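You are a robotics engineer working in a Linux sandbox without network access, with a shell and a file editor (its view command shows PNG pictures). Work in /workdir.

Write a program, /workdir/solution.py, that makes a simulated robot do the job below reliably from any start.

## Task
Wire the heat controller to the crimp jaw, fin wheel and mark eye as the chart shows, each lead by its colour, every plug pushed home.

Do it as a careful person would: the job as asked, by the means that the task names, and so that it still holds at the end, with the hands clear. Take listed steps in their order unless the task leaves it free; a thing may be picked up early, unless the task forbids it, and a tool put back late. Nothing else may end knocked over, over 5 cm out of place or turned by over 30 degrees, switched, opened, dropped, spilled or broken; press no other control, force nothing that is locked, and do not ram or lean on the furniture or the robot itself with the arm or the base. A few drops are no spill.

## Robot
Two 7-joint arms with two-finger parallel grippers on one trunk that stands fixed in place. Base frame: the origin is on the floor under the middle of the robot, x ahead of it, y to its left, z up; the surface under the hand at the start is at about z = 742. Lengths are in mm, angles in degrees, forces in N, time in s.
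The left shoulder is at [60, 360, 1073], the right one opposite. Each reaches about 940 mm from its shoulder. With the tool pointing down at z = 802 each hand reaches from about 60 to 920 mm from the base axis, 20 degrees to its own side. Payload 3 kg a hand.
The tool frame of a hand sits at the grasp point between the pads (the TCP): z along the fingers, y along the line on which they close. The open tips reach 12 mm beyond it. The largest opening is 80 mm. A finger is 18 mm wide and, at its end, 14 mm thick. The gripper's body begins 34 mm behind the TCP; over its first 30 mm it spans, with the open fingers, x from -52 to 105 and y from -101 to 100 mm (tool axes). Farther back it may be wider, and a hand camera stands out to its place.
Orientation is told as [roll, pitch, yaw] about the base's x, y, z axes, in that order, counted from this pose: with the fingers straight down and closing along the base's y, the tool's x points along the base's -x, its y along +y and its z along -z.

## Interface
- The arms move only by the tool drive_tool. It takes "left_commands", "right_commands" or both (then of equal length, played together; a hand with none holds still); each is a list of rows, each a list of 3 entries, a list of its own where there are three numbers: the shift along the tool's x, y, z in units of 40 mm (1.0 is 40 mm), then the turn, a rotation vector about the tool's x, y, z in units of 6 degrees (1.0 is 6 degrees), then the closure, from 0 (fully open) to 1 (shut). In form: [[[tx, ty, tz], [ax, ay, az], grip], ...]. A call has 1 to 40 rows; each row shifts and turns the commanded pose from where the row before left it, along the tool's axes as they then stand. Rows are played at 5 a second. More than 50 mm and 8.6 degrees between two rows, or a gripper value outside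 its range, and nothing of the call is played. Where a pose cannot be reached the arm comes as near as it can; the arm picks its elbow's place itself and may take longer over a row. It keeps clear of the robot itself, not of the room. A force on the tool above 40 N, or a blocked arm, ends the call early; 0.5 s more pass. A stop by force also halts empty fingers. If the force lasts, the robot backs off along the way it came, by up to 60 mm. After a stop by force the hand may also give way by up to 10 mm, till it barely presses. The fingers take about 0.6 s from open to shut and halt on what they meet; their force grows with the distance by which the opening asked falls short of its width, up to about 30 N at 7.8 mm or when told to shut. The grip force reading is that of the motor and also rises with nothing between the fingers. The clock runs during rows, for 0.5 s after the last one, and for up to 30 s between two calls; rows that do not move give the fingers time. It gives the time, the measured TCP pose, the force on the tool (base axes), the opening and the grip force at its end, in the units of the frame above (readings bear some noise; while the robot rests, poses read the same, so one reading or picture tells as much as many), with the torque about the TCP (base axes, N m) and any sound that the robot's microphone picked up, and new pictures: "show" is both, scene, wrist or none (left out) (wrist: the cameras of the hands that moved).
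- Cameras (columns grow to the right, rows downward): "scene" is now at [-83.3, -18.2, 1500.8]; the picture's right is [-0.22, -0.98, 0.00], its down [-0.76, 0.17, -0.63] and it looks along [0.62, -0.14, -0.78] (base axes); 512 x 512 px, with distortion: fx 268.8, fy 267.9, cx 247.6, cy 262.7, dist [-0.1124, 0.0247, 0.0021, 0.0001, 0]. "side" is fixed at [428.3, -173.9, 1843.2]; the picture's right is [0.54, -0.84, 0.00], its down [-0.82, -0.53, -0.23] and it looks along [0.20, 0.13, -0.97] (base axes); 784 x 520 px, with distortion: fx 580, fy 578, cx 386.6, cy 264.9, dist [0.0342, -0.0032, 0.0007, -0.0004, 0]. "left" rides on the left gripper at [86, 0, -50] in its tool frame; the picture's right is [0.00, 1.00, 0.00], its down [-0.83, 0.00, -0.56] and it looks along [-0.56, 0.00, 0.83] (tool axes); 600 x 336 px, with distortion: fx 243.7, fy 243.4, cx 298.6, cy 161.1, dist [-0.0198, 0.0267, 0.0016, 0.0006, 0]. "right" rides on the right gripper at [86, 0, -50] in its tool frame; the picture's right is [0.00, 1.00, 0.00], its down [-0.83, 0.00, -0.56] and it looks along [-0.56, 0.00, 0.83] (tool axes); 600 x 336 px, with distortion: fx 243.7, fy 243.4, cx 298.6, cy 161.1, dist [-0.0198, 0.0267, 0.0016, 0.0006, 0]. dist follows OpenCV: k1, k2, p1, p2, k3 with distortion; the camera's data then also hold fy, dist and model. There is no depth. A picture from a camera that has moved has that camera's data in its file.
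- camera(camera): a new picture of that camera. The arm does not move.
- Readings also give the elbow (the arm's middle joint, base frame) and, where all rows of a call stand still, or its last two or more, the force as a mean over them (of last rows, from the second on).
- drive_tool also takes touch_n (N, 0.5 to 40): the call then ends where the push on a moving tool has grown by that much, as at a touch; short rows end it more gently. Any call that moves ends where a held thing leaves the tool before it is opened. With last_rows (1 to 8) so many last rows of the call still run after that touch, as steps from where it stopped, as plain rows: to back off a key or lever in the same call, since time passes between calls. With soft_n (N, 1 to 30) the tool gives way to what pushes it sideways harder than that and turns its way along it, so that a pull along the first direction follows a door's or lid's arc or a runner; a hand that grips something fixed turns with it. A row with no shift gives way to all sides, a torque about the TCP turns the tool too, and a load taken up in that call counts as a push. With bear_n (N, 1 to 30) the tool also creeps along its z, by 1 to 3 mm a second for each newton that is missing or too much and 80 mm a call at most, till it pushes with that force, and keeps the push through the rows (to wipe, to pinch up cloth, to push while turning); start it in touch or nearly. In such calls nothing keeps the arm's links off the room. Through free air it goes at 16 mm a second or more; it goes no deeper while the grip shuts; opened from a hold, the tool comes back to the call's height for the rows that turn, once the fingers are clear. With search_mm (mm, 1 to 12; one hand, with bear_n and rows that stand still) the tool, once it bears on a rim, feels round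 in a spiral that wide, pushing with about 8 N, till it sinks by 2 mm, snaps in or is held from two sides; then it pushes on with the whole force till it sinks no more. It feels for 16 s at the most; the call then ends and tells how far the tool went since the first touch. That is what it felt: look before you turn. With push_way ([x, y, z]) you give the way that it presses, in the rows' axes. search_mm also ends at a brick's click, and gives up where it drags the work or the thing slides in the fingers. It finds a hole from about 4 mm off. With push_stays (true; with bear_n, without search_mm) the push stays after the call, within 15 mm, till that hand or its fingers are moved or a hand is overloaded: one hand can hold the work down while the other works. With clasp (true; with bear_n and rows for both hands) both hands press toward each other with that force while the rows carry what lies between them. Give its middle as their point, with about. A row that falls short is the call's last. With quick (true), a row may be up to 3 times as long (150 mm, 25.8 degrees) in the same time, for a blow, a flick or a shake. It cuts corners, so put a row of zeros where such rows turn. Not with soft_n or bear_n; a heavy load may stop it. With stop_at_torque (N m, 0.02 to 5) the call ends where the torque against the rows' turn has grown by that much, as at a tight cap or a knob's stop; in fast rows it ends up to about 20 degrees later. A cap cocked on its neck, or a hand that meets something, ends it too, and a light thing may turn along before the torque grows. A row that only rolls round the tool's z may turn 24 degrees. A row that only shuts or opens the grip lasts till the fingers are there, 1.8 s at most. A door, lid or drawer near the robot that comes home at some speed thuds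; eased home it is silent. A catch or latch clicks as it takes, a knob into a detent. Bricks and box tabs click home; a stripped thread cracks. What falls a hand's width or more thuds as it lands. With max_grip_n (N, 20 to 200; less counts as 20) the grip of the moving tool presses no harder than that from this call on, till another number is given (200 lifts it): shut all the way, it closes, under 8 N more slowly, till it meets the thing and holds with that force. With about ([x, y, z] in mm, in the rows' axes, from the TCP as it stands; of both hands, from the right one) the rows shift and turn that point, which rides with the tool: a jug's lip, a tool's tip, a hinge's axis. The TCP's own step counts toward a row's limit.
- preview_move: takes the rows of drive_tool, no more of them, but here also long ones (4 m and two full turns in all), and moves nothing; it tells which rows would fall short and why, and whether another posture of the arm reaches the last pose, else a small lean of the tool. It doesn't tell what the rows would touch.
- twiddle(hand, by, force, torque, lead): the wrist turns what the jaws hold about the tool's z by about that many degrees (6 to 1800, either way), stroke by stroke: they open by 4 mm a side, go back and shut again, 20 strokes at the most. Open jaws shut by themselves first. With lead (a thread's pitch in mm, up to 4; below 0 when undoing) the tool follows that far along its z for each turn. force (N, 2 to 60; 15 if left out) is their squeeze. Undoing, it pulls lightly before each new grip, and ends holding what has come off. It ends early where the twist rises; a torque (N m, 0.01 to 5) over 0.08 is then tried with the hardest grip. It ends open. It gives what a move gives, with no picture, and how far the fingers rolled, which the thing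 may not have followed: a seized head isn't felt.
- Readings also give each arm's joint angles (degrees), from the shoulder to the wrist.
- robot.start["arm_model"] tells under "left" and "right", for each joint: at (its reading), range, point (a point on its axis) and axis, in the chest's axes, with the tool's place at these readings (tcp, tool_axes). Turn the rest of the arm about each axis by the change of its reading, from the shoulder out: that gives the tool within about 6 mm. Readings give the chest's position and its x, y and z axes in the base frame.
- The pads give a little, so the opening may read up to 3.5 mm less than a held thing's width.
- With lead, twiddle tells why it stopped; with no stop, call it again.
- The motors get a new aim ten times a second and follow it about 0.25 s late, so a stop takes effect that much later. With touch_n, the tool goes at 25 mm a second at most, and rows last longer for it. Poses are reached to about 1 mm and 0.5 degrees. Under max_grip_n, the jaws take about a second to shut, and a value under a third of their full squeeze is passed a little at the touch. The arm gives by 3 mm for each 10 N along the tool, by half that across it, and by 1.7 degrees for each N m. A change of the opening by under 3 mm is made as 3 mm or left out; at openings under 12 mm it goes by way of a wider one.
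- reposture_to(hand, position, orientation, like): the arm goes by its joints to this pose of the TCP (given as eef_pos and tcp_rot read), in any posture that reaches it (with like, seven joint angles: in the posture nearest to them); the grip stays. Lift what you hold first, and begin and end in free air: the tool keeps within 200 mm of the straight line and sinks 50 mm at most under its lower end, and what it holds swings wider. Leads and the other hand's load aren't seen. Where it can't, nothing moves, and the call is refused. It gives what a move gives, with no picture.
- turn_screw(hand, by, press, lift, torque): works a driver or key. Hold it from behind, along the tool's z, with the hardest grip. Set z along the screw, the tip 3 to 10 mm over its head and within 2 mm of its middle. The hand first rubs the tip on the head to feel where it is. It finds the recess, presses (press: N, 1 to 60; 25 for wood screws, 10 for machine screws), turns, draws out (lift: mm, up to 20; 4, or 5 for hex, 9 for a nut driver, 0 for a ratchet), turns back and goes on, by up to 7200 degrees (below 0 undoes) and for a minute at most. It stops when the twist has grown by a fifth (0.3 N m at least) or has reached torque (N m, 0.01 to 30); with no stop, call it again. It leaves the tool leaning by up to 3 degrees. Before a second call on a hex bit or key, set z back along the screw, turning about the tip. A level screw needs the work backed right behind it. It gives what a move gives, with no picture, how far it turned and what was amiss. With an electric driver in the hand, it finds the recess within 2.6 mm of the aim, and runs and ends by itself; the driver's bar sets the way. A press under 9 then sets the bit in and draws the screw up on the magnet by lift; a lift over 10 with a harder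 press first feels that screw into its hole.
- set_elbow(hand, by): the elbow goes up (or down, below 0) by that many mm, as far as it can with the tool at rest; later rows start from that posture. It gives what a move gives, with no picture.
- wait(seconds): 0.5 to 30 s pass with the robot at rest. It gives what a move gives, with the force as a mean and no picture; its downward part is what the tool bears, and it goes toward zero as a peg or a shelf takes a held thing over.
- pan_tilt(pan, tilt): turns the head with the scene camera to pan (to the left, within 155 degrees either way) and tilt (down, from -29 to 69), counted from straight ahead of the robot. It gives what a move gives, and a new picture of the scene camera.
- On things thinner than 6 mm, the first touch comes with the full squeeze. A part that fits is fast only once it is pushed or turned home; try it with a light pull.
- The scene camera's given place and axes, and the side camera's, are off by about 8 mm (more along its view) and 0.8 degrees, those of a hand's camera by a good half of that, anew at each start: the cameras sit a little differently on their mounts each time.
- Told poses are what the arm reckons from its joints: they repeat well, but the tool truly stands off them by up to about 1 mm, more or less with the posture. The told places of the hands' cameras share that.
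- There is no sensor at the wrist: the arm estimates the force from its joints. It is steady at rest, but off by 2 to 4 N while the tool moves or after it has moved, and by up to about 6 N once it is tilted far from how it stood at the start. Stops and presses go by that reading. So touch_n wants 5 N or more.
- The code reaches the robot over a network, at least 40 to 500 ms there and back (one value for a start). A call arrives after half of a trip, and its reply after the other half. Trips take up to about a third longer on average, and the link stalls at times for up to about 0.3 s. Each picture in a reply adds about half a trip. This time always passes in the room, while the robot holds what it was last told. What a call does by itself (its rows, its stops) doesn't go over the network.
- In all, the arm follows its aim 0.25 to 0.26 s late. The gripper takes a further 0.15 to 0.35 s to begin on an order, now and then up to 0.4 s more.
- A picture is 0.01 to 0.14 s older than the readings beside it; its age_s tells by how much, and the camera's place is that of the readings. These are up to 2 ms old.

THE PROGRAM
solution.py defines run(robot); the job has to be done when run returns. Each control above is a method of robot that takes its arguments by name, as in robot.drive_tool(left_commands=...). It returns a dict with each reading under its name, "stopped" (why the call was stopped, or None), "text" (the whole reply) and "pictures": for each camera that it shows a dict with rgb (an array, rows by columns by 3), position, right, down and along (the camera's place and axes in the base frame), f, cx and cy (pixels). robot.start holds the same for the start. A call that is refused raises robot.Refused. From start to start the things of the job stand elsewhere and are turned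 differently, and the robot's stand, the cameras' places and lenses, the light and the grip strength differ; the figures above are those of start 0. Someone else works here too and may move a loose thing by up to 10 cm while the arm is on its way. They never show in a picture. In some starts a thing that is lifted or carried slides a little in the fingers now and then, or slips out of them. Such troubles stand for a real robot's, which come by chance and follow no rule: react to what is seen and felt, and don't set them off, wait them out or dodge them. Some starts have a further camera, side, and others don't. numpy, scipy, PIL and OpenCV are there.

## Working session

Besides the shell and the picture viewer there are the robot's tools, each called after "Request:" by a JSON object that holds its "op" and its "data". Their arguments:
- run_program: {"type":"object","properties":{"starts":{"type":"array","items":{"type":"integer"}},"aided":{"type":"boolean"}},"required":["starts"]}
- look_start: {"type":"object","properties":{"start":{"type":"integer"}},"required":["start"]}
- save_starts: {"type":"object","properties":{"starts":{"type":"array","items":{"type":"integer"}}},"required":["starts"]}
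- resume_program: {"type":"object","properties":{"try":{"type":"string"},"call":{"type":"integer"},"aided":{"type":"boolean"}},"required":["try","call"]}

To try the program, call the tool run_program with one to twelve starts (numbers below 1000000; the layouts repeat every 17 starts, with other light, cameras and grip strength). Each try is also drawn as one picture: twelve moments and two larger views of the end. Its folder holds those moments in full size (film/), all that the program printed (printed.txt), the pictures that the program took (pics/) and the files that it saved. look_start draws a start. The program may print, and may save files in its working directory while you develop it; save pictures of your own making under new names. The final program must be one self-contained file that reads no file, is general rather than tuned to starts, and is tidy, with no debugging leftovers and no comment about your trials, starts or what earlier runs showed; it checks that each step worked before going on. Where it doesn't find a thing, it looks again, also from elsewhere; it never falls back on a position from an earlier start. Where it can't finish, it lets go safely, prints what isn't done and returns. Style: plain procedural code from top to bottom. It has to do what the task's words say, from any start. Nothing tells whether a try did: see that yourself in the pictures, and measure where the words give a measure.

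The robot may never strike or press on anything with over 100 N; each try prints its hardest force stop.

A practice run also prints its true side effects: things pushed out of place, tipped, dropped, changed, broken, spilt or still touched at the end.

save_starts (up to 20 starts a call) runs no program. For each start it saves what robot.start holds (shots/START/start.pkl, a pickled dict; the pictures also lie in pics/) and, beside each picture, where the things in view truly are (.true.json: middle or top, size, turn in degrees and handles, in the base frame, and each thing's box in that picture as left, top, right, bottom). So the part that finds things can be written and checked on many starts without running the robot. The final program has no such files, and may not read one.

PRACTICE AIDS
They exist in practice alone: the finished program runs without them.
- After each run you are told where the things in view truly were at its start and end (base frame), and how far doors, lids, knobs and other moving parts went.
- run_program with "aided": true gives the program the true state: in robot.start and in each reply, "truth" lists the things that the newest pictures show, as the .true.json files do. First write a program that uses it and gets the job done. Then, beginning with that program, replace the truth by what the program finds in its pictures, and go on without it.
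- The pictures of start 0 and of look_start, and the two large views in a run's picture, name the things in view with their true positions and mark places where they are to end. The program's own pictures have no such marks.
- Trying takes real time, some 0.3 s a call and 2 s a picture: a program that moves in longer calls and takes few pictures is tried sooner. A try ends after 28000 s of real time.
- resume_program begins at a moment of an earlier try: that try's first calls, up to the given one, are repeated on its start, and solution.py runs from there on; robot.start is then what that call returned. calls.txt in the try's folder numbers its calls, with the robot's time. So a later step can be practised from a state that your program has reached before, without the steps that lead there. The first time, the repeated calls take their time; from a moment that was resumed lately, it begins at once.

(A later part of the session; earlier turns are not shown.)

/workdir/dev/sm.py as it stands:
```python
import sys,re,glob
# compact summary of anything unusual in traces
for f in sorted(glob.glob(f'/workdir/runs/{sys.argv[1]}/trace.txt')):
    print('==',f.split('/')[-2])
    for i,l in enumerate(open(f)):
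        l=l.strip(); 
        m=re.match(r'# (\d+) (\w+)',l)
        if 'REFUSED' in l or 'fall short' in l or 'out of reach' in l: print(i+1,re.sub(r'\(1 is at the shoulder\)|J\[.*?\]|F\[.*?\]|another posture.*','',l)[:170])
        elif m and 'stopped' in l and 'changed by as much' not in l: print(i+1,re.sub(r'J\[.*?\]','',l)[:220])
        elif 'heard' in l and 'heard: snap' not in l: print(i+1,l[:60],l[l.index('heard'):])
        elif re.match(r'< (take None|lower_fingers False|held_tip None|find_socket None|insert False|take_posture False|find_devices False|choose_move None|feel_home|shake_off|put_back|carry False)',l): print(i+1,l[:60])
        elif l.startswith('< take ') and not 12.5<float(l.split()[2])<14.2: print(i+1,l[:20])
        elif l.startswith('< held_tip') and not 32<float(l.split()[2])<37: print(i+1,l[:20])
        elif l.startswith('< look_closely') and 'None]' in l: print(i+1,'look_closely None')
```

Request:
{"op": "run_program", "data": {"starts": [119,120,122,123,124,125,127,129,130,131,133]}}

```text
start 119: the program ran to its end; ended at 1484 s after 603 calls; force stops 0; side effects: none; picture: runs/019_start119/film.png
truly, at the start (base frame, mm): green lead middle [587.0, 57.0, 745.0]; green plug middle [725.0, 96.0, 749.0], turned -95.0 degrees; green plug middle [687.0, -47.0, 749.0], turned -109.0 degrees; red lead middle [610.0, 168.0, 745.0]; red plug middle [710.0, 219.0, 749.0], turned -60.0 degrees; red plug middle [738.0, 198.0, 749.0], turned -101.0 degrees; yellow lead middle [558.0, -414.0, 745.0]; yellow plug middle [682.0, -351.0, 749.0], turned -78.0 degrees; yellow plug middle [683.0, -449.0, 749.0], turned -87.0 degrees; blue lead middle [536.0, -143.0, 745.0]; blue plug middle [667.0, -151.0, 749.0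], turned -98.0 degrees; blue plug middle [646.0, -201.0, 749.0], turned -103.0 degrees; orange lead middle [461.0, -278.0, 745.0]; orange plug middle [569.0, -240.0, 749.0], turned -104.0 degrees; orange plug middle [598.0, -347.0, 749.0], turned -103.0 degrees
truly, at the end (base frame, mm): green lead middle [614.0, 14.0, 762.0]; green plug middle [739.0, 93.0, 786.0], turned -93.0 degrees; green plug middle [728.0, -60.0, 786.0], turned -95.0 degrees; red lead middle [629.0, 24.0, 773.0]; red plug middle [725.0, -104.0, 786.0], turned 83.0 degrees; red plug middle [743.0, 146.0, 787.0], turned -94.0 degrees; yellow lead middle [640.0, -327.0, 780.0]; yellow plug middle [722.0, -150.0, 787.0], turned -94.0 degrees; yellow plug middle [696.0, -514.0, 787.0], turned -94.0 degrees; blue lead middle [597.0, -292.0, 767.0]; blue plug middle [718.0, -194.0, 786.0], turned -94.0 degrees; blue plug middle [703.0, -410.0, 787.0], turned -94.0 degrees; orange lead middle [590.0, -289.0, 762.0]; orange plug middle [715.0, -239.0, 786.0], turned -95.0 degrees; orange plug middle [707.0, -358.0, 787.0], turned -94.0 degrees
10 seated; sh:yR+ sh:rL+ sh:rL+ pl:yR+ pl:gL+ pl:rL+ sh:rR+ sh:rR+ pl:gR+ pl:oR+ pl:oR+ sh:yR+ sh:bR+ pl:bR+ sh:bR+ sh:bR+ pl:bR+ pl:yR+ sh:rR+ pl:rR- pl:rR+

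start 120: the program ran to its end; ended at 1276 s after 536 calls; force stops 0; side effects: none; picture: runs/019_start120/film.png
truly, at the start (base frame, mm): green lead middle [505.0, 38.0, 737.0]; green plug middle [642.0, 85.0, 741.0], turned -94.0 degrees; green plug middle [607.0, -70.0, 741.0], turned -117.0 degrees; red lead middle [596.0, 331.0, 737.0]; red plug middle [741.0, 391.0, 741.0], turned -79.0 degrees; red plug middle [693.0, 244.0, 741.0], turned -93.0 degrees; yellow lead middle [482.0, -285.0, 737.0]; yellow plug middle [584.0, -237.0, 741.0], turned -103.0 degrees; yellow plug middle [626.0, -336.0, 741.0], turned -96.0 degrees; blue lead middle [617.0, 14.0, 737.0]; blue plug middle [741.0, 58.0, 741.0], turned -88.0 degrees; blue plug middle [744.0, -22.0, 741.0], turned -88.0 degrees; orange lead middle [582.0, -206.0, 737.0]; orange plug middle [712.0, -218.0, 741.0], turned -117.0 degrees; orange plug middle [689.0, -251.0, 741.0], turned -81.0 degrees
truly, at the end (base frame, mm): green lead middle [660.0, 110.0, 755.0]; green plug middle [789.0, 171.0, 778.0], turned -96.0 degrees; green plug middle [771.0, 19.0, 778.0], turned -99.0 degrees; red lead middle [672.0, 115.0, 761.0]; red plug middle [795.0, 223.0, 778.0], turned -97.0 degrees; red plug middle [765.0, -25.0, 778.0], turned -98.0 degrees; yellow lead middle [670.0, -244.0, 773.0]; yellow plug middle [760.0, -71.0, 778.0], turned -97.0 degrees; yellow plug middle [716.0, -433.0, 778.0], turned -97.0 degrees; blue lead middle [628.0, -209.0, 758.0]; blue plug middle [754.0, -115.0, 778.0], turned -97.0 degrees; blue plug middle [729.0, -330.0, 778.0], turned -97.0 degrees; orange lead middle [621.0, -205.0, 755.0]; orange plug middle [749.0, -160.0, 778.0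], turned -97.0 degrees; orange plug middle [735.0, -278.0, 778.0], turned -97.0 degrees
10 seated; pl:yR+ sh:yR+ pl:rL+ pl:oR+ pl:oR+ pl:bR+ sh:bR+ pl:bR- pl:bR+ pl:yR+ pl:gR+ pl:gL+ sh:rL- sh:rL+ pl:rR+

start 122: the program ran to its end; ended at 1206 s after 491 calls; force stops 0; side effects: none; picture: runs/019_start122/film.png
truly, at the start (base frame, mm): green lead middle [647.0, -57.0, 746.0]; green plug middle [791.0, -54.0, 750.0], turned -111.0 degrees; green plug middle [736.0, -146.0, 750.0], turned -96.0 degrees; red lead middle [704.0, 233.0, 746.0]; red plug middle [842.0, 162.0, 750.0], turned -125.0 degrees; red plug middle [720.0, 112.0, 750.0], turned -140.0 degrees; yellow lead middle [492.0, -525.0, 748.0]; yellow plug middle [598.0, -505.0, 751.0], turned -124.0 degrees; yellow plug middle [616.0, -619.0, 750.0], turned -108.0 degrees; blue lead middle [582.0, -240.0, 746.0]; blue plug middle [695.0, -242.0, 750.0], turned -110.0 degrees; blue plug middle [716.0, -265.0, 750.0], turned -90.0 degrees; orange lead middle [549.0, -405.0, 748.0]; orange plug middle [671.0, -310.0, 750.0], turned -66.0 degrees; orange plug middle [666.0, -443.0, 750.0], turned -91.0 degrees
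truly, at the end (base frame, mm): green lead middle [661.0, -49.0, 764.0]; green plug middle [790.0, 8.0, 788.0], turned -99.0 degrees; green plug middle [768.0, -145.0, 788.0], turned -99.0 degrees; red lead middle [671.0, -51.0, 769.0]; red plug middle [797.0, 59.0, 788.0], turned -98.0 degrees; red plug middle [761.0, -190.0, 788.0], turned -97.0 degrees; yellow lead middle [663.0, -404.0, 780.0]; yellow plug middle [755.0, -234.0, 788.0], turned -98.0 degrees; yellow plug middle [703.0, -595.0, 788.0], turned -99.0 degrees; blue lead middle [620.0, -369.0, 768.0]; blue plug middle [749.0, -279.0, 788.0], turned -98.0 degrees; blue plug middle [718.0, -493.0, 788.0], turned -98.0 degrees; orange lead middle [613.0, -374.0, 764.0]; orange plug middle [742.0, -323.0, 788.0], turned -98.0 degrees; orange plug middle [725.0, -441.0, 788.0], turned -98.0 degrees
10 seated; sh:yR+ sh:gR- sh:gR+ pl:gR+ pl:gR+ pl:rL+ sh:rL+ pl:rL+ pl:oR+ pl:oR+ sh:bR+ pl:bR+ sh:bR+ pl:bR+ pl:yR+ pl:yR+

start 123: the program ran to its end; ended at 1123 s after 502 calls; force stops 0; side effects: none; picture: runs/019_start123/film.png
truly, at the start (base frame, mm): green lead middle [597.0, 43.0, 748.0]; green plug middle [730.0, 83.0, 752.0], turned -101.0 degrees; green plug middle [700.0, -66.0, 752.0], turned -113.0 degrees; red lead middle [640.0, 265.0, 748.0]; red plug middle [750.0, 174.0, 752.0], turned -144.0 degrees; red plug middle [665.0, 146.0, 752.0], turned -147.0 degrees; yellow lead middle [463.0, -363.0, 748.0]; yellow plug middle [587.0, -359.0, 752.0], turned -146.0 degrees; yellow plug middle [554.0, -462.0, 752.0], turned -136.0 degrees; blue lead middle [534.0, -167.0, 748.0]; blue plug middle [625.0, -114.0, 752.0], turned -90.0 degrees; blue plug middle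 [682.0, -164.0, 752.0], turned -81.0 degrees; orange lead middle [482.0, -256.0, 748.0]; orange plug middle [612.0, -213.0, 752.0], turned -84.0 degrees; orange plug middle [601.0, -268.0, 752.0], turned -77.0 degrees
truly, at the end (base frame, mm): green lead middle [635.0, 49.0, 767.0]; green plug middle [769.0, 97.0, 790.0], turned -102.0 degrees; green plug middle [736.0, -54.0, 790.0], turned -102.0 degrees; red lead middle [646.0, 48.0, 772.0]; red plug middle [780.0, 147.0, 790.0], turned -102.0 degrees; red plug middle [726.0, -97.0, 790.0], turned -103.0 degrees; yellow lead middle [611.0, -306.0, 787.0]; yellow plug middle [716.0, -141.0, 791.0], turned -103.0 degrees; yellow plug middle [638.0, -498.0, 790.0], turned -103.0 degrees; blue lead middle [572.0, -266.0, 771.0]; blue plug middle [707.0, -185.0, 790.0], turned -103.0 degrees; blue plug middle [660.0, -396.0, 790.0], turned -102.0 degrees; orange lead middle [565.0, -263.0, 767.0]; orange plug middle [697.0, -229.0, 790.0], turned -102.0 degrees; orange plug middle [671.0, -346.0, 790.0], turned -103.0 degrees
10 seated; sh:yR+ pl:gR+ pl:rL+ pl:gL+ pl:yR+ pl:oR+ sh:rL+ sh:rR+ pl:bR+ pl:oR+ sh:bR+ pl:rR+ pl:bR+ sh:yR+ pl:yR+

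start 124: the program ran to its end; ended at 1657 s after 703 calls; force stops 0; side effects: none; picture: runs/019_start124/film.png
truly, at the start (base frame, mm): green lead middle [617.0, -11.0, 734.0]; green plug middle [758.0, 12.0, 738.0], turned -94.0 degrees; green plug middle [723.0, -70.0, 738.0], turned -91.0 degrees; red lead middle [743.0, 205.0, 734.0]; red plug middle [857.0, 140.0, 738.0], turned -151.0 degrees; red plug middle [778.0, 71.0, 738.0], turned -141.0 degrees; yellow lead middle [426.0, -350.0, 734.0]; yellow plug middle [565.0, -317.0, 738.0], turned -103.0 degrees; yellow plug middle [534.0, -419.0, 738.0], turned -94.0 degrees; blue lead middle [561.0, -39.0, 735.0]; blue plug middle [692.0, -115.0, 738.0], turned -126.0 degrees; blue plug middle [546.0, -175.0, 738.0], turned -170.0 degrees; orange lead middle [473.0, -352.0, 734.0]; orange plug middle [578.0, -272.0, 738.0], turned -70.0 degrees; orange plug middle [605.0, -347.0, 738.0], turned -70.0 degrees
truly, at the end (base frame, mm): green lead middle [646.0, -40.0, 751.0]; green plug middle [781.0, 2.0, 775.0], turned -104.0 degrees; green plug middle [742.0, -147.0, 775.0], turned -104.0 degrees; red lead middle [656.0, -43.0, 756.0]; red plug middle [793.0, 52.0, 775.0], turned -103.0 degrees; red plug middle [731.0, -190.0, 775.0], turned -106.0 degrees; yellow lead middle [610.0, -392.0, 770.0]; yellow plug middle [720.0, -234.0, 776.0], turned -105.0 degrees; yellow plug middle [630.0, -587.0, 775.0], turned -105.0 degrees; blue lead middle [574.0, -373.0, 760.0]; blue plug middle [709.0, -278.0, 775.0], turned -104.0 degrees; blue plug middle [655.0, -487.0, 775.0], turned -105.0 degrees; orange lead middle [565.0, -349.0, 751.0]; orange plug middle [698.0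, -321.0, 775.0], turned -105.0 degrees; orange plug middle [668.0, -437.0, 775.0], turned -104.0 degrees
10 seated; sh:yR+ sh:yR+ sh:bR+ pl:oR+ pl:yR+ pl:oR+ sh:yR+ pl:bR+ pl:gL- sh:gL+ sh:rL- sh:gR+ pl:gR+ pl:gR+ sh:rL+ sh:rL+ pl:rL+ sh:yR+ pl:bR+ sh:yR+ pl:rR+ sh:yR+ sh:yR+ pl:yR+

start 125: the program ran to its end; ended at 1179 s after 515 calls; force stops 0; side effects: none; picture: runs/019_start125/film.png
truly, at the start (base frame, mm): green lead middle [534.0, 94.0, 734.0]; green plug middle [658.0, 52.0, 737.0], turned -125.0 degrees; green plug middle [612.0, -12.0, 738.0], turned -127.0 degrees; red lead middle [449.0, 95.0, 733.0]; red plug middle [566.0, 153.0, 737.0], turned -80.0 degrees; red plug middle [582.0, 74.0, 737.0], turned -80.0 degrees; yellow lead middle [364.0, -448.0, 733.0]; yellow plug middle [490.0, -373.0, 737.0], turned -73.0 degrees; yellow plug middle [486.0, -491.0, 737.0], turned -83.0 degrees; blue lead middle [578.0, -51.0, 733.0]; blue plug middle [722.0, 1.0, 737.0], turned -76.0 degrees; blue plug middle [672.0, -119.0, 737.0], turned -106.0 degrees; orange lead middle [512.0, -368.0, 733.0]; orange plug middle [617.0, -287.0, 737.0], turned -70.0 degrees; orange plug middle [644.0, -363.0, 737.0], turned -70.0 degrees
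truly, at the end (base frame, mm): green lead middle [626.0, 64.0, 752.0]; green plug middle [759.0, 116.0, 775.0], turned -101.0 degrees; green plug middle [730.0, -35.0, 775.0], turned -101.0 degrees; red lead middle [638.0, 64.0, 754.0]; red plug middle [769.0, 167.0, 775.0], turned -101.0 degrees; red plug middle [721.0, -79.0, 775.0], turned -102.0 degrees; yellow lead middle [610.0, -289.0, 770.0]; yellow plug middle [713.0, -124.0, 775.0], turned -100.0 degrees; yellow plug middle [645.0, -481.0, 775.0], turned -102.0 degrees; blue lead middle [571.0, -260.0, 756.0]; blue plug middle [705.0, -167.0, 775.0], turned -102.0 degrees; blue plug middle [664.0, -379.0, 775.0], turned -102.0 degrees; orange lead middle [565.0, -248.0, 751.0]; orange plug middle [696.0, -212.0, 775.0], turned -101.0 degrees; orange plug middle [674.0, -329.0, 775.0], turned -101.0 degrees
10 seated; sh:bR+ sh:rR+ sh:rL+ sh:gR+ pl:gR+ pl:gL+ pl:rR+ sh:rL+ pl:rL+ sh:bR- pl:oR+ sh:yR+ pl:oR+ pl:bR+ pl:bR+ pl:yR+ pl:yR+

start 127: the program ran to its end; ended at 1086 s after 496 calls; force stops 0; side effects: none; picture: runs/019_start127/film.png
truly, at the start (base frame, mm): green lead middle [615.0, 262.0, 738.0]; green plug middle [738.0, 292.0, 742.0], turned -104.0 degrees; green plug middle [737.0, 182.0, 742.0], turned -113.0 degrees; red lead middle [582.0, 372.0, 739.0]; red plug middle [675.0, 483.0, 742.0], turned -71.0 degrees; red plug middle [685.0, 407.0, 742.0], turned -36.0 degrees; yellow lead middle [632.0, -129.0, 738.0]; yellow plug middle [749.0, -32.0, 742.0], turned -52.0 degrees; yellow plug middle [752.0, -210.0, 742.0], turned -111.0 degrees; blue lead middle [585.0, 70.0, 738.0]; blue plug middle [716.0, 114.0, 742.0], turned -85.0 degrees; blue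 plug middle [698.0, 70.0, 742.0], turned -65.0 degrees; orange lead middle [610.0, -135.0, 739.0]; orange plug middle [671.0, -40.0, 742.0], turned -70.0 degrees; orange plug middle [769.0, -124.0, 742.0], turned -77.0 degrees
truly, at the end (base frame, mm): green lead middle [656.0, 246.0, 756.0]; green plug middle [771.0, 331.0, 780.0], turned -86.0 degrees; green plug middle [780.0, 178.0, 780.0], turned -87.0 degrees; red lead middle [668.0, 244.0, 762.0]; red plug middle [768.0, 383.0, 780.0], turned -86.0 degrees; red plug middle [783.0, 132.0, 779.0], turned -85.0 degrees; yellow lead middle [729.0, -98.0, 775.0]; yellow plug middle [786.0, 88.0, 780.0], turned -86.0 degrees; yellow plug middle [809.0, -276.0, 780.0], turned -87.0 degrees; blue lead middle [682.0, -71.0, 757.0]; blue plug middle [789.0, 42.0, 779.0], turned -85.0 degrees; blue plug middle [802.0, -172.0, 779.0], turned -87.0 degrees; orange lead middle [673.0, -67.0, 757.0]; orange plug middle [792.0, -2.0, 780.0], turned -86.0 degrees; orange plug middle [799.0, -120.0, 779.0], turned -87.0 degrees
10 seated; pl:gL+ pl:gL+ sh:rL+ pl:oR+ pl:oR- pl:oR+ sh:yR+ pl:yR- pl:yR+ pl:bR+ sh:bL+ pl:bL+ pl:rL+ pl:rL+ sh:yL+ pl:yR+

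start 129: the program ran to its end; ended at 1097 s after 466 calls; force stops 0; side effects: none; picture: runs/019_start129/film.png
truly, at the start (base frame, mm): green lead middle [580.0, 21.0, 742.0]; green plug middle [667.0, 134.0, 744.0], turned -50.0 degrees; green plug middle [682.0, 70.0, 744.0], turned -35.0 degrees; red lead middle [649.0, 355.0, 740.0]; red plug middle [756.0, 327.0, 744.0], turned -154.0 degrees; red plug middle [714.0, 213.0, 744.0], turned -143.0 degrees; yellow lead middle [631.0, -481.0, 740.0]; yellow plug middle [703.0, -362.0, 744.0], turned -47.0 degrees; yellow plug middle [774.0, -475.0, 744.0], turned -73.0 degrees; blue lead middle [627.0, -13.0, 740.0]; blue plug middle [759.0, -9.0, 744.0], turned -106.0 degrees; blue plug middle [738.0, -86.0, 744.0], turned -106.0 degrees; orange lead middle [602.0, -261.0, 740.0]; orange plug middle [691.0, -153.0, 744.0], turned -56.0 degrees; orange plug middle [732.0, -250.0, 744.0], turned -53.0 degrees
truly, at the end (base frame, mm): green lead middle [662.0, 133.0, 759.0]; green plug middle [783.0, 208.0, 782.0], turned -90.0 degrees; green plug middle [781.0, 54.0, 782.0], turned -91.0 degrees; red lead middle [674.0, 135.0, 764.0]; red plug middle [784.0, 260.0, 782.0], turned -90.0 degrees; red plug middle [780.0, 9.0, 782.0], turned -91.0 degrees; yellow lead middle [708.0, -217.0, 778.0]; yellow plug middle [780.0, -36.0, 782.0], turned -91.0 degrees; yellow plug middle [775.0, -400.0, 782.0], turned -91.0 degrees; blue lead middle [663.0, -188.0, 763.0]; blue plug middle [779.0, -81.0, 782.0], turned -91.0 degrees; blue plug middle [776.0, -297.0, 782.0], turned -91.0 degrees; orange lead middle [656.0, -179.0, 759.0]; orange plug middle [779.0, -126.0, 782.0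], turned -91.0 degrees; orange plug middle [777.0, -245.0, 782.0], turned -91.0 degrees
10 seated; sh:rL+ pl:gL+ sh:bR+ pl:gL+ pl:yR+ pl:oR+ pl:oR+ pl:bR+ sh:bR+ pl:bR+ pl:yR+ pl:rL+ sh:rL+ pl:rL+

start 130: the program ran to its end; ended at 1206 s after 479 calls; force stops 0; side effects: none; picture: runs/019_start130/film.png
truly, at the start (base frame, mm): green lead middle [451.0, -110.0, 738.0]; green plug middle [589.0, -68.0, 741.0], turned -77.0 degrees; green plug middle [560.0, -173.0, 741.0], turned -94.0 degrees; red lead middle [498.0, 31.0, 737.0]; red plug middle [623.0, 49.0, 741.0], turned -105.0 degrees; red plug middle [622.0, -16.0, 741.0], turned -90.0 degrees; yellow lead middle [446.0, -514.0, 737.0]; yellow plug middle [567.0, -437.0, 741.0], turned -70.0 degrees; yellow plug middle [564.0, -523.0, 741.0], turned -66.0 degrees; blue lead middle [554.0, -135.0, 740.0]; blue plug middle [692.0, -122.0, 741.0], turned -136.0 degrees; blue plug middle [634.0, -177.0, 741.0], turned -137.0 degrees; orange lead middle [407.0, -191.0, 736.0]; orange plug middle [538.0, -211.0, 741.0], turned -115.0 degrees; orange plug middle [502.0, -282.0, 741.0], turned -121.0 degrees
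truly, at the end (base frame, mm): green lead middle [645.0, -8.0, 757.0]; green plug middle [779.0, 35.0, 779.0], turned -105.0 degrees; green plug middle [742.0, -114.0, 779.0], turned -104.0 degrees; red lead middle [656.0, -10.0, 759.0]; red plug middle [791.0, 86.0, 779.0], turned -104.0 degrees; red plug middle [731.0, -158.0, 779.0], turned -105.0 degrees; yellow lead middle [609.0, -362.0, 774.0]; yellow plug middle [720.0, -202.0, 779.0], turned -104.0 degrees; yellow plug middle [632.0, -556.0, 779.0], turned -104.0 degrees; blue lead middle [575.0, -348.0, 758.0]; blue plug middle [709.0, -245.0, 779.0], turned -105.0 degrees; blue plug middle [657.0, -455.0, 779.0], turned -105.0 degrees; orange lead middle [564.0, -321.0, 757.0]; orange plug middle [698.0, -289.0, 779.0], turned -104.0 degrees; orange plug middle [670.0, -404.0, 779.0], turned -104.0 degrees
10 seated; pl:bR+ sh:oR+ sh:gR+ pl:bR+ sh:oR+ pl:rL+ pl:gR+ pl:gR+ pl:rR+ pl:oR+ pl:oR+ sh:yR+ sh:yR+ pl:yR+ pl:yR+

start 131: the program ran to its end; ended at 1216 s after 472 calls; force stops 0; side effects: none; picture: runs/019_start131/film.png
truly, at the start (base frame, mm): green lead middle [449.0, 93.0, 752.0]; green plug middle [544.0, 90.0, 756.0], turned -108.0 degrees; green plug middle [587.0, 92.0, 757.0], turned -119.0 degrees; red lead middle [569.0, 418.0, 752.0]; red plug middle [720.0, 401.0, 756.0], turned -129.0 degrees; red plug middle [611.0, 288.0, 756.0], turned -119.0 degrees; yellow lead middle [523.0, -239.0, 752.0]; yellow plug middle [668.0, -205.0, 756.0], turned -93.0 degrees; yellow plug middle [614.0, -346.0, 756.0], turned -117.0 degrees; blue lead middle [581.0, 72.0, 752.0]; blue plug middle [684.0, 131.0, 756.0], turned -90.0 degrees; blue plug middle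 [724.0, 33.0, 756.0], turned -91.0 degrees; orange lead middle [582.0, -36.0, 752.0]; orange plug middle [702.0, -74.0, 756.0], turned -126.0 degrees; orange plug middle [684.0, -118.0, 756.0], turned -120.0 degrees
truly, at the end (base frame, mm): green lead middle [647.0, 184.0, 774.0]; green plug middle [746.0, 114.0, 793.0], turned -90.0 degrees; green plug middle [747.0, 269.0, 794.0], turned -90.0 degrees; red lead middle [640.0, 197.0, 773.0]; red plug middle [748.0, 321.0, 794.0], turned -90.0 degrees; red plug middle [746.0, 69.0, 794.0], turned -90.0 degrees; yellow lead middle [675.0, -156.0, 787.0]; yellow plug middle [746.0, 25.0, 793.0], turned -91.0 degrees; yellow plug middle [743.0, -340.0, 794.0], turned -92.0 degrees; blue lead middle [630.0, -127.0, 774.0]; blue plug middle [745.0, -21.0, 794.0], turned -89.0 degrees; blue plug middle [744.0, -236.0, 793.0], turned -91.0 degrees; orange lead middle [623.0, -129.0, 769.0]; orange plug middle [745.0, -65.0, 794.0], turned -91.0 degrees; orange plug middle [744.0, -184.0, 793.0], turned -91.0 degrees
10 seated; sh:yR+ sh:gL+ sh:gL+ pl:rL+ pl:oR+ pl:bR+ pl:oR+ sh:bL+ pl:yR+ sh:bL+ pl:bL+ pl:yR+ pl:gL+ pl:rL+ pl:gL+

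start 133: the program ran to its end; ended at 1196 s after 513 calls; force stops 0; side effects: none; picture: runs/019_start133/film.png
truly, at the start (base frame, mm): green lead middle [541.0, 297.0, 746.0]; green plug middle [661.0, 362.0, 750.0], turned -75.0 degrees; green plug middle [667.0, 287.0, 750.0], turned -80.0 degrees; red lead middle [572.0, 446.0, 746.0]; red plug middle [682.0, 459.0, 750.0], turned -109.0 degrees; red plug middle [709.0, 429.0, 750.0], turned -79.0 degrees; yellow lead middle [662.0, -238.0, 746.0]; yellow plug middle [745.0, -136.0, 750.0], turned -67.0 degrees; yellow plug middle [807.0, -240.0, 750.0], turned -60.0 degrees; blue lead middle [616.0, 33.0, 748.0]; blue plug middle [687.0, 141.0, 750.0], turned -53.0 degrees; blue plug middle [742.0, 80.0, 751.0], turned -52.0 degrees; orange lead middle [633.0, 8.0, 748.0]; orange plug middle [766.0, -11.0, 750.0], turned -118.0 degrees; orange plug middle [726.0, -83.0, 750.0], turned -113.0 degrees
truly, at the end (base frame, mm): green lead middle [633.0, 255.0, 765.0]; green plug middle [741.0, 348.0, 788.0], turned -82.0 degrees; green plug middle [762.0, 195.0, 788.0], turned -82.0 degrees; red lead middle [643.0, 260.0, 770.0]; red plug middle [733.0, 399.0, 788.0], turned -82.0 degrees; red plug middle [769.0, 151.0, 788.0], turned -81.0 degrees; yellow lead middle [734.0, -82.0, 783.0]; yellow plug middle [775.0, 107.0, 788.0], turned -83.0 degrees; yellow plug middle [827.0, -255.0, 788.0], turned -82.0 degrees; blue lead middle [695.0, -62.0, 764.0]; blue plug middle [781.0, 62.0, 788.0], turned -81.0 degrees; blue plug middle [812.0, -152.0, 788.0], turned -82.0 degrees; orange lead middle [675.0, -55.0, 765.0]; orange plug middle [788.0, 17.0, 788.0], turned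 -82.0 degrees; orange plug middle [805.0, -100.0, 788.0], turned -82.0 degrees
10 seated; pl:bR+ sh:yR+ sh:rL+ pl:gL+ pl:gL+ sh:rL+ pl:rL+ pl:rL+ sh:yR+ pl:yR+ pl:oL+ pl:bL+ sh:oR- sh:oR- pl:oR+ pl:yR+
```

```bash
cd /workdir/dev; cp src/*.py old/v4/; python sm.py '019*' | grep -v "take [23]\.[0-9]" | sed -E 's/ +/ /g' | cut -c1-150 | awk '/fall short|out of reach/{n++; next} {if(n){print "   (" n " reach)"; n=0} print}'; grep -c "tip_off True" ../runs/019*/trace.txt | grep -v ":0"
```

```text
== 019_start119
450 # 235 drive 630.1 r [700.9,-357.4,795.6,-4.6,42.3] F[-1.0,-0.1,1.3] o13.6 the right tool went since the first touch: [12.3, -0.8, -0.7] heard: sna
451 < feel_home True cpu0.0
792 < held_tip 30.25 cpu
803 < feel_home False cpu0.0
806 < insert False cpu0.3
816 < put_back None cpu0.0
844 < held_tip 31.25 cpu
854 # 441 drive 1222.3 r [714.1,-104.2,790.9,-3.7,44.5] F[-0.9,1.0,-0.4] o13.3 the right tool went since the first touch: [5.7, -1.7, -5.8] stopped in
863 < feel_home True cpu0.0
== 019_start120
80 < take 14.30 cpu0.1
338 < take 14.30 cpu0.1
360 # 193 drive 515.2 r [743.3,-116.1,787.1,-4.5,45.8] F[-2.5,-0.8,0.0] o14.3 the right tool went since the first touch: [-0.2, -1.4, -0.6] stopped in
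371 < feel_home False cpu0.0
374 < insert False cpu0.3
384 < put_back None cpu0.0
407 < take 14.30 cpu0.1
430 < feel_home False cpu0.0
627 < take 6.20 cpu0.1
== 019_start122
64 < lower_fingers False cpu0.0
65 < take None cpu0.0
   (1 reach)
== 019_start123
== 019_start124
347 < lower_fingers False cpu0.0
348 < take None cpu0.1
   (3 reach)
408 # 216 reposture_to REFUSED it found no way there; nothing moved
409 # 217 reposture_to REFUSED it found no way there; nothing moved
410 < take_posture False cpu0.0
   (4 reach)
432 < lower_fingers False cpu0.0
433 < take None cpu0.0
   (8 reach)
958 < take 14.30 cpu0.1
981 # 526 drive 1372.3 r [709.4,-231.3,784.3,-11.7,44.2] F[-1.5,-0.9,0.4] o13.7 the right tool went since the first touch: [1.0, -1.8, -2.0] stopped i
992 < feel_home False cpu0.0
== 019_start125
386 < carry False cpu0.0
395 < put_back None cpu0.0
== 019_start127
209 # 111 drive 264.2 r [663.5,-42.4,835.4,18.3,44.7] F[1.3,0.4,-3.1] o0.0 stopped in row 9 (right hand): the held thing left the tool; the commanded 
210 < carry False cpu0.0
216 < put_back None cpu0.0
327 < put_back None cpu0.0
668 # 349 drive 858.6 r [780.4,87.5,788.6,4.2,43.7] F[-1.7,-2.4,-2.7] o13.7 the right tool went since the first touch: [12.6, -1.2, -1.2] heard: snap 
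669 < feel_home True cpu0.0
== 019_start129
== 019_start130
== 019_start131
539 # 280 drive 814.9 l [738.5,113.5,801.8,0.1,41.9] F[-2.7,-0.1,-1.4] o13.5 the left tool went since the first touch: [12.2, 0.1, -0.7] heard: snap s
540 < feel_home True cpu0.0
== 019_start133
   (1 reach)
555 < take None cpu0.1
585 < carry False cpu0.0
595 < put_back None cpu0.0
664 < take 14.30 cpu0.1
```

```bash
cd /workdir/dev; cat > pa.py <<'E'
import sys,re,glob
import numpy as np
for f in sorted(glob.glob(f'/workdir/runs/{sys.argv[1]}/trace.txt')):
    on=False; out=[]; fm=0
    for l in open(f):
        for m in re.finditer(r'F\[([^\]]*)\]',l): fm=max(fm,np.linalg.norm(eval(m.group(1))))
        if '> press_again' in l: on=True; P=[]; sn=''; inp=False
        if on and '> push_home' in l: inp=True
        if on and '< push_home' in l: inp=False
        m=re.match(r'\s*# \d+ drive \S+ . \[([^\]]*)\] F\[([^\]]*)\] o(\S+)',l)
        if on and m:
            if not inp and not P: last=eval(m.group(1))
            if inp: P.append((eval(m.group(1)),eval(m.group(2))))
            if 'heard' in l: sn+='!'+l.split('heard:')[1].strip()[:4]
        if '< press_again' in l:
            on=False; out.append(f"{P[-1][0][0]-last[0]:.1f}/{max(-p[1][0] for p in P):.0f}{sn}" if P else 'NONE')
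    print(f.split('/')[-2][4:],f'Fmax{fm:.0f}',' '.join(out))
E
python pa.py '01[69]*'
```

```text
start100 Fmax35 0.4/32 1.1/31 0.3/31 0.1/31 0.3/33 0.6/31 0.9/33 1.2/31 0.6/32 0.3/34
start104 Fmax32 0.6/29 1.2/28 1.7/28 0.1/30 0.4/28 0.1/32 0.0/30 0.0/30 0.7/29 0.4/31
start109 Fmax36 0.9/29 1.2/29 0.2/33 0.7/33 0.2/33 0.2/33 1.2/34 1.1/34 0.1/35 0.1/33
start111 Fmax34 0.1/31 1.0/27 0.1/28 0.5/33 1.1/31 1.0/30 1.0/31 1.6/34 1.8/33 0.3/31
start115 Fmax40 0.2/32 0.9/34 0.3/35 1.0/36 0.6/37 1.4/34 0.1/36 1.5/34 0.4/39 0.1/38
start118 Fmax33 1.7/29 1.3/32 0.7/32 1.7/31 0.4/31 0.7/30 1.0/31 0.2/30 1.1/31 0.5/30
start119 Fmax34 0.3/32 0.0/32 4.9/30 1.7/30 0.1/31 0.5/32 1.5/32 1.0/30 0.4/32 0.5/32
start120 Fmax37 7.0/20!snap 0.0/26 0.2/28 0.1/34 0.2/36 0.3/33 0.7/34 0.6/34 0.6/33 0.2/35 1.1/32
start122 Fmax36 0.3/31 0.4/29 1.0/26 1.0/29 0.4/28 0.7/27 0.3/26 0.0/28 0.1/27 0.1/29
start123 Fmax37 0.9/29 0.2/29 5.9/31 1.4/33 6.8/27 0.9/34 1.1/33 0.9/33 0.3/36 6.0/30
start124 Fmax34 4.1/25!snap 0.3/27 0.2/32 1.7/29 1.8/30 0.8/32 0.3/29 0.2/34 1.2/32 0.2/33 1.5/32
start125 Fmax34 0.4/32 0.3/30 1.2/32 0.2/32 1.0/33 0.2/31 0.1/33 1.3/33 0.3/33 1.1/32
start127 Fmax33 1.1/32 1.0/30 0.9/31 0.5/30 1.0/29 1.2/30 0.9/29 0.7/31 1.3/30 0.4/27
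start129 Fmax34 0.7/31 0.2/33 1.1/31 0.1/30 1.5/32 0.6/32 0.1/31 0.8/31 0.7/31 0.7/32
start130 Fmax33 0.9/27 0.9/30 0.2/30 0.1/30 0.8/30 0.8/32 0.3/30 1.5/30 0.6/30 1.3/32
start131 Fmax35 0.6/33 0.2/32 0.1/33 0.5/31 0.0/31 0.2/32 0.7/30 0.2/32 1.5/31 0.2/32
start133 Fmax34 0.3/31 0.2/30 0.2/31 0.5/31 1.0/32 1.5/30 1.0/27 0.5/30 7.1/26 1.0/25
```

```bash
cd /workdir/dev; cat > pb.py <<'E'
import sys,re
for a in sys.argv[1:]:
    r,k=a.split(':'); n=-1; on=False; o=[]
    for l in open(f'/workdir/runs/{r}/trace.txt'):
        if '> press_again' in l: n+=1; on=n==int(k); o+=[l.strip()] if on else []
        m=re.match(r'\s*# \d+ drive \S+ . \[([^\]]*)\] F\[([^\]]*)\] o(\S+)',l)
        if on and m: p,f=eval(m.group(1)),eval(m.group(2)); o.append(f"{p[0]}/{p[2]} F{f[0]},{f[2]} o{m.group(3)}")
        if '< press_again' in l: on=False
    print(a,' | '.join(o))
E
python pb.py 019_start123:2 019_start123:4 019_start133:8 019_start119:2; grep -h "heard: snap" ../runs/019_start123/trace.txt ../runs/019_start133/trace.txt | awk '{print $5,$6,$7}' | tr '\n' ';'
```

```text
019_start123:2 > press_again  [mark eye,signal] | 629.2/824.0 F-1.8,-0.2 o26.0 | 628.6/800.1 F-1.7,-1.0 o26.0 | 628.6/800.4 F-2.0,-0.4 o13.6 | 628.6/800.4 F-1.8,-0.4 o13.6 | 628.6/800.5 F-8.1,-0.6 o13.6 | 628.7/800.6 F-13.9,-0.4 o13.6 | 628.7/800.6 F-24.2,-0.4 o13.6 | 629.0/800.6 F-29.0,-0.1 o13.6 | 629.1/800.6 F-29.4,-0.3 o13.6 | 630.3/800.4 F-29.4,-0.4 o13.6 | 631.1/800.5 F-29.4,0.1 o13.6 | 632.2/800.5 F-30.1,0.1 o13.6 | 632.8/800.5 F-30.2,0.1 o13.9 | 632.9/800.5 F-30.3,-0.2 o13.6 | 633.6/800.7 F-30.1,-0.2 o13.6 | 634.6/800.4 F-31.0,-0.5 o13.6 | 634.5/800.4 F-4.6,-0.8 o13.6 | 635.4/800.1 F-1.8,-0.9 o25.4 | 621.4/856.1 F-1.7,-2.1 o25.4 | 595.5/881.0 F-2.0,-1.2 o25.4
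019_start123:4 > press_again  [fin wheel,heat] | 663.3/825.9 F-1.7,-0.3 o25.4 | 662.1/800.7 F-2.3,-1.1 o25.4 | 662.0/800.7 F-2.7,-1.2 o13.6 | 662.0/800.7 F-2.5,-1.3 o13.6 | 662.1/800.8 F-8.4,-1.0 o13.6 | 663.3/800.9 F-10.7,-1.2 o13.6 | 663.6/801.1 F-18.2,-0.6 o13.6 | 664.3/801.3 F-24.1,1.0 o13.6 | 665.7/801.2 F-25.5,1.7 o13.6 | 667.1/801.7 F-26.6,-0.1 o13.6 | 668.9/801.4 F-27.1,0.8 o13.6 | 668.8/801.3 F-8.0,-1.9 o13.6 | 668.8/801.3 F-2.5,-2.3 o25.4 | 654.9/855.2 F-0.9,-1.7 o25.4
019_start133:8 > press_again  [fin wheel,heat] | 795.9/824.6 F-0.4,2.1 o26.2 | 794.3/800.3 F1.8,2.1 o26.2 | 794.3/800.5 F1.4,1.0 o13.6 | 794.3/800.5 F1.5,1.2 o13.6 | 794.3/800.5 F-4.9,1.5 o13.6 | 794.4/800.7 F-13.9,2.2 o13.6 | 794.7/800.6 F-19.1,3.1 o13.6 | 795.9/800.3 F-24.0,4.0 o13.3 | 796.6/800.2 F-24.9,2.0 o13.6 | 797.6/800.3 F-25.5,3.1 o13.6 | 798.7/800.2 F-25.4,2.4 o13.6 | 799.4/800.2 F-26.2,2.7 o13.6 | 799.4/800.2 F-26.0,2.9 o13.3 | 800.3/800.0 F-25.9,2.7 o13.3 | 801.5/800.1 F-26.1,2.7 o13.3 | 801.5/800.1 F-26.1,2.5 o13.3 | 801.4/800.1 F-4.4,1.6 o13.3 | 801.5/800.1 F-1.3,1.7 o26.2 | 787.8/855.3 F0.2,-0.2 o26.2
019_start119:2 > press_again  [mark eye,signal] | 687.6/821.9 F-0.8,1.8 o25.9 | 686.6/797.2 F-0.4,2.2 o25.9 | 686.6/797.2 F-0.9,2.0 o13.6 | 686.6/797.2 F-0.8,2.3 o13.6 | 686.6/797.3 F-7.1,2.4 o13.6 | 686.9/797.5 F-15.8,2.9 o13.6 | 686.9/797.5 F-23.0,3.5 o13.6 | 687.3/797.4 F-28.2,3.5 o13.6 | 687.8/797.3 F-28.3,3.3 o13.6 | 689.0/797.3 F-29.0,3.7 o13.6 | 689.0/797.3 F-29.1,3.5 o13.6 | 690.1/797.1 F-28.7,3.3 o13.6 | 690.7/797.4 F-29.5,3.6 o13.6 | 691.7/797.0 F-29.7,4.0 o13.6 | 691.7/797.0 F-29.9,4.0 o13.6 | 691.5/796.9 F-3.2,2.2 o13.6 | 692.9/797.0 F-1.0,2.3 o26.6 | 677.4/852.3 F-0.9,2.5 o26.6 | 653.9/876.9 F-0.6,0.5 o26.6
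r [728.6,-51.9,800.8,-13.0,44.6] F[-14.6,-0.9,-0.5];l [772.7,148.8,799.7,-12.9,44.8] F[-14.9,3.6,0.7];l [762.5,97.7,799.9,-12.8,45.0] F[-10.0,2.6,1.3];r [631.1,-496.8,799.9,-12.6,44.9] F[-13.3,3.1,-1.5];r [665.2,-344.6,800.7,-12.4,44.9] F[-10.7,0.4,-1.6];r [654.2,-395.5,799.9,-12.4,44.5] F[-19.6,0.8,-1.2];r [690.8,-228.2,798.7,-12.6,44.5] F[-17.2,-0.2,-0.5];r [719.2,-96.0,799.3,-12.8,44.6] F[-14.0,-0.6,-1.7];r [700.8,-184.2,799.4,-12.5,44.5] F[-19.5,-0.8,-0.8];r [711.0,-140.1,799.5,-12.7,43.9] F[-29.7,-4.0,-0.9];r [804.2,-152.5,797.0,7.8,45.0] F[-8.3,-3.9,2.7];l [733.8,346.5,798.3,8.1,44.7] F[-17.0,2.1,0.7];l [756.1,194.1,797.5,8.0,44.5] F[-11.4,2.3,0.0];l [726.8,398.2,797.7,7.9,44.7] F[-16.1,2.0,1.0];l [762.4,149.9,798.5,8.0,44.4] F[-9.9,1.9,-1.7];r [817.6,-256.1,797.8,8.2,44.6] F[-18.5,-4.3,2.6];l [779.4,15.6,798.5,8.4,44.7] F[-11.2,3.2,0.7];l [773.6,60.0,797.4,8.3,44.5] F[-8.6,0.4,1.6];r [798.4,-100.7,799.8,8.1,44.6] F[-17.2,-4.8,2.4];r [767.4,106.2,798.0,8.1,44.9] F[-16.3,-5.4,3.7];
```

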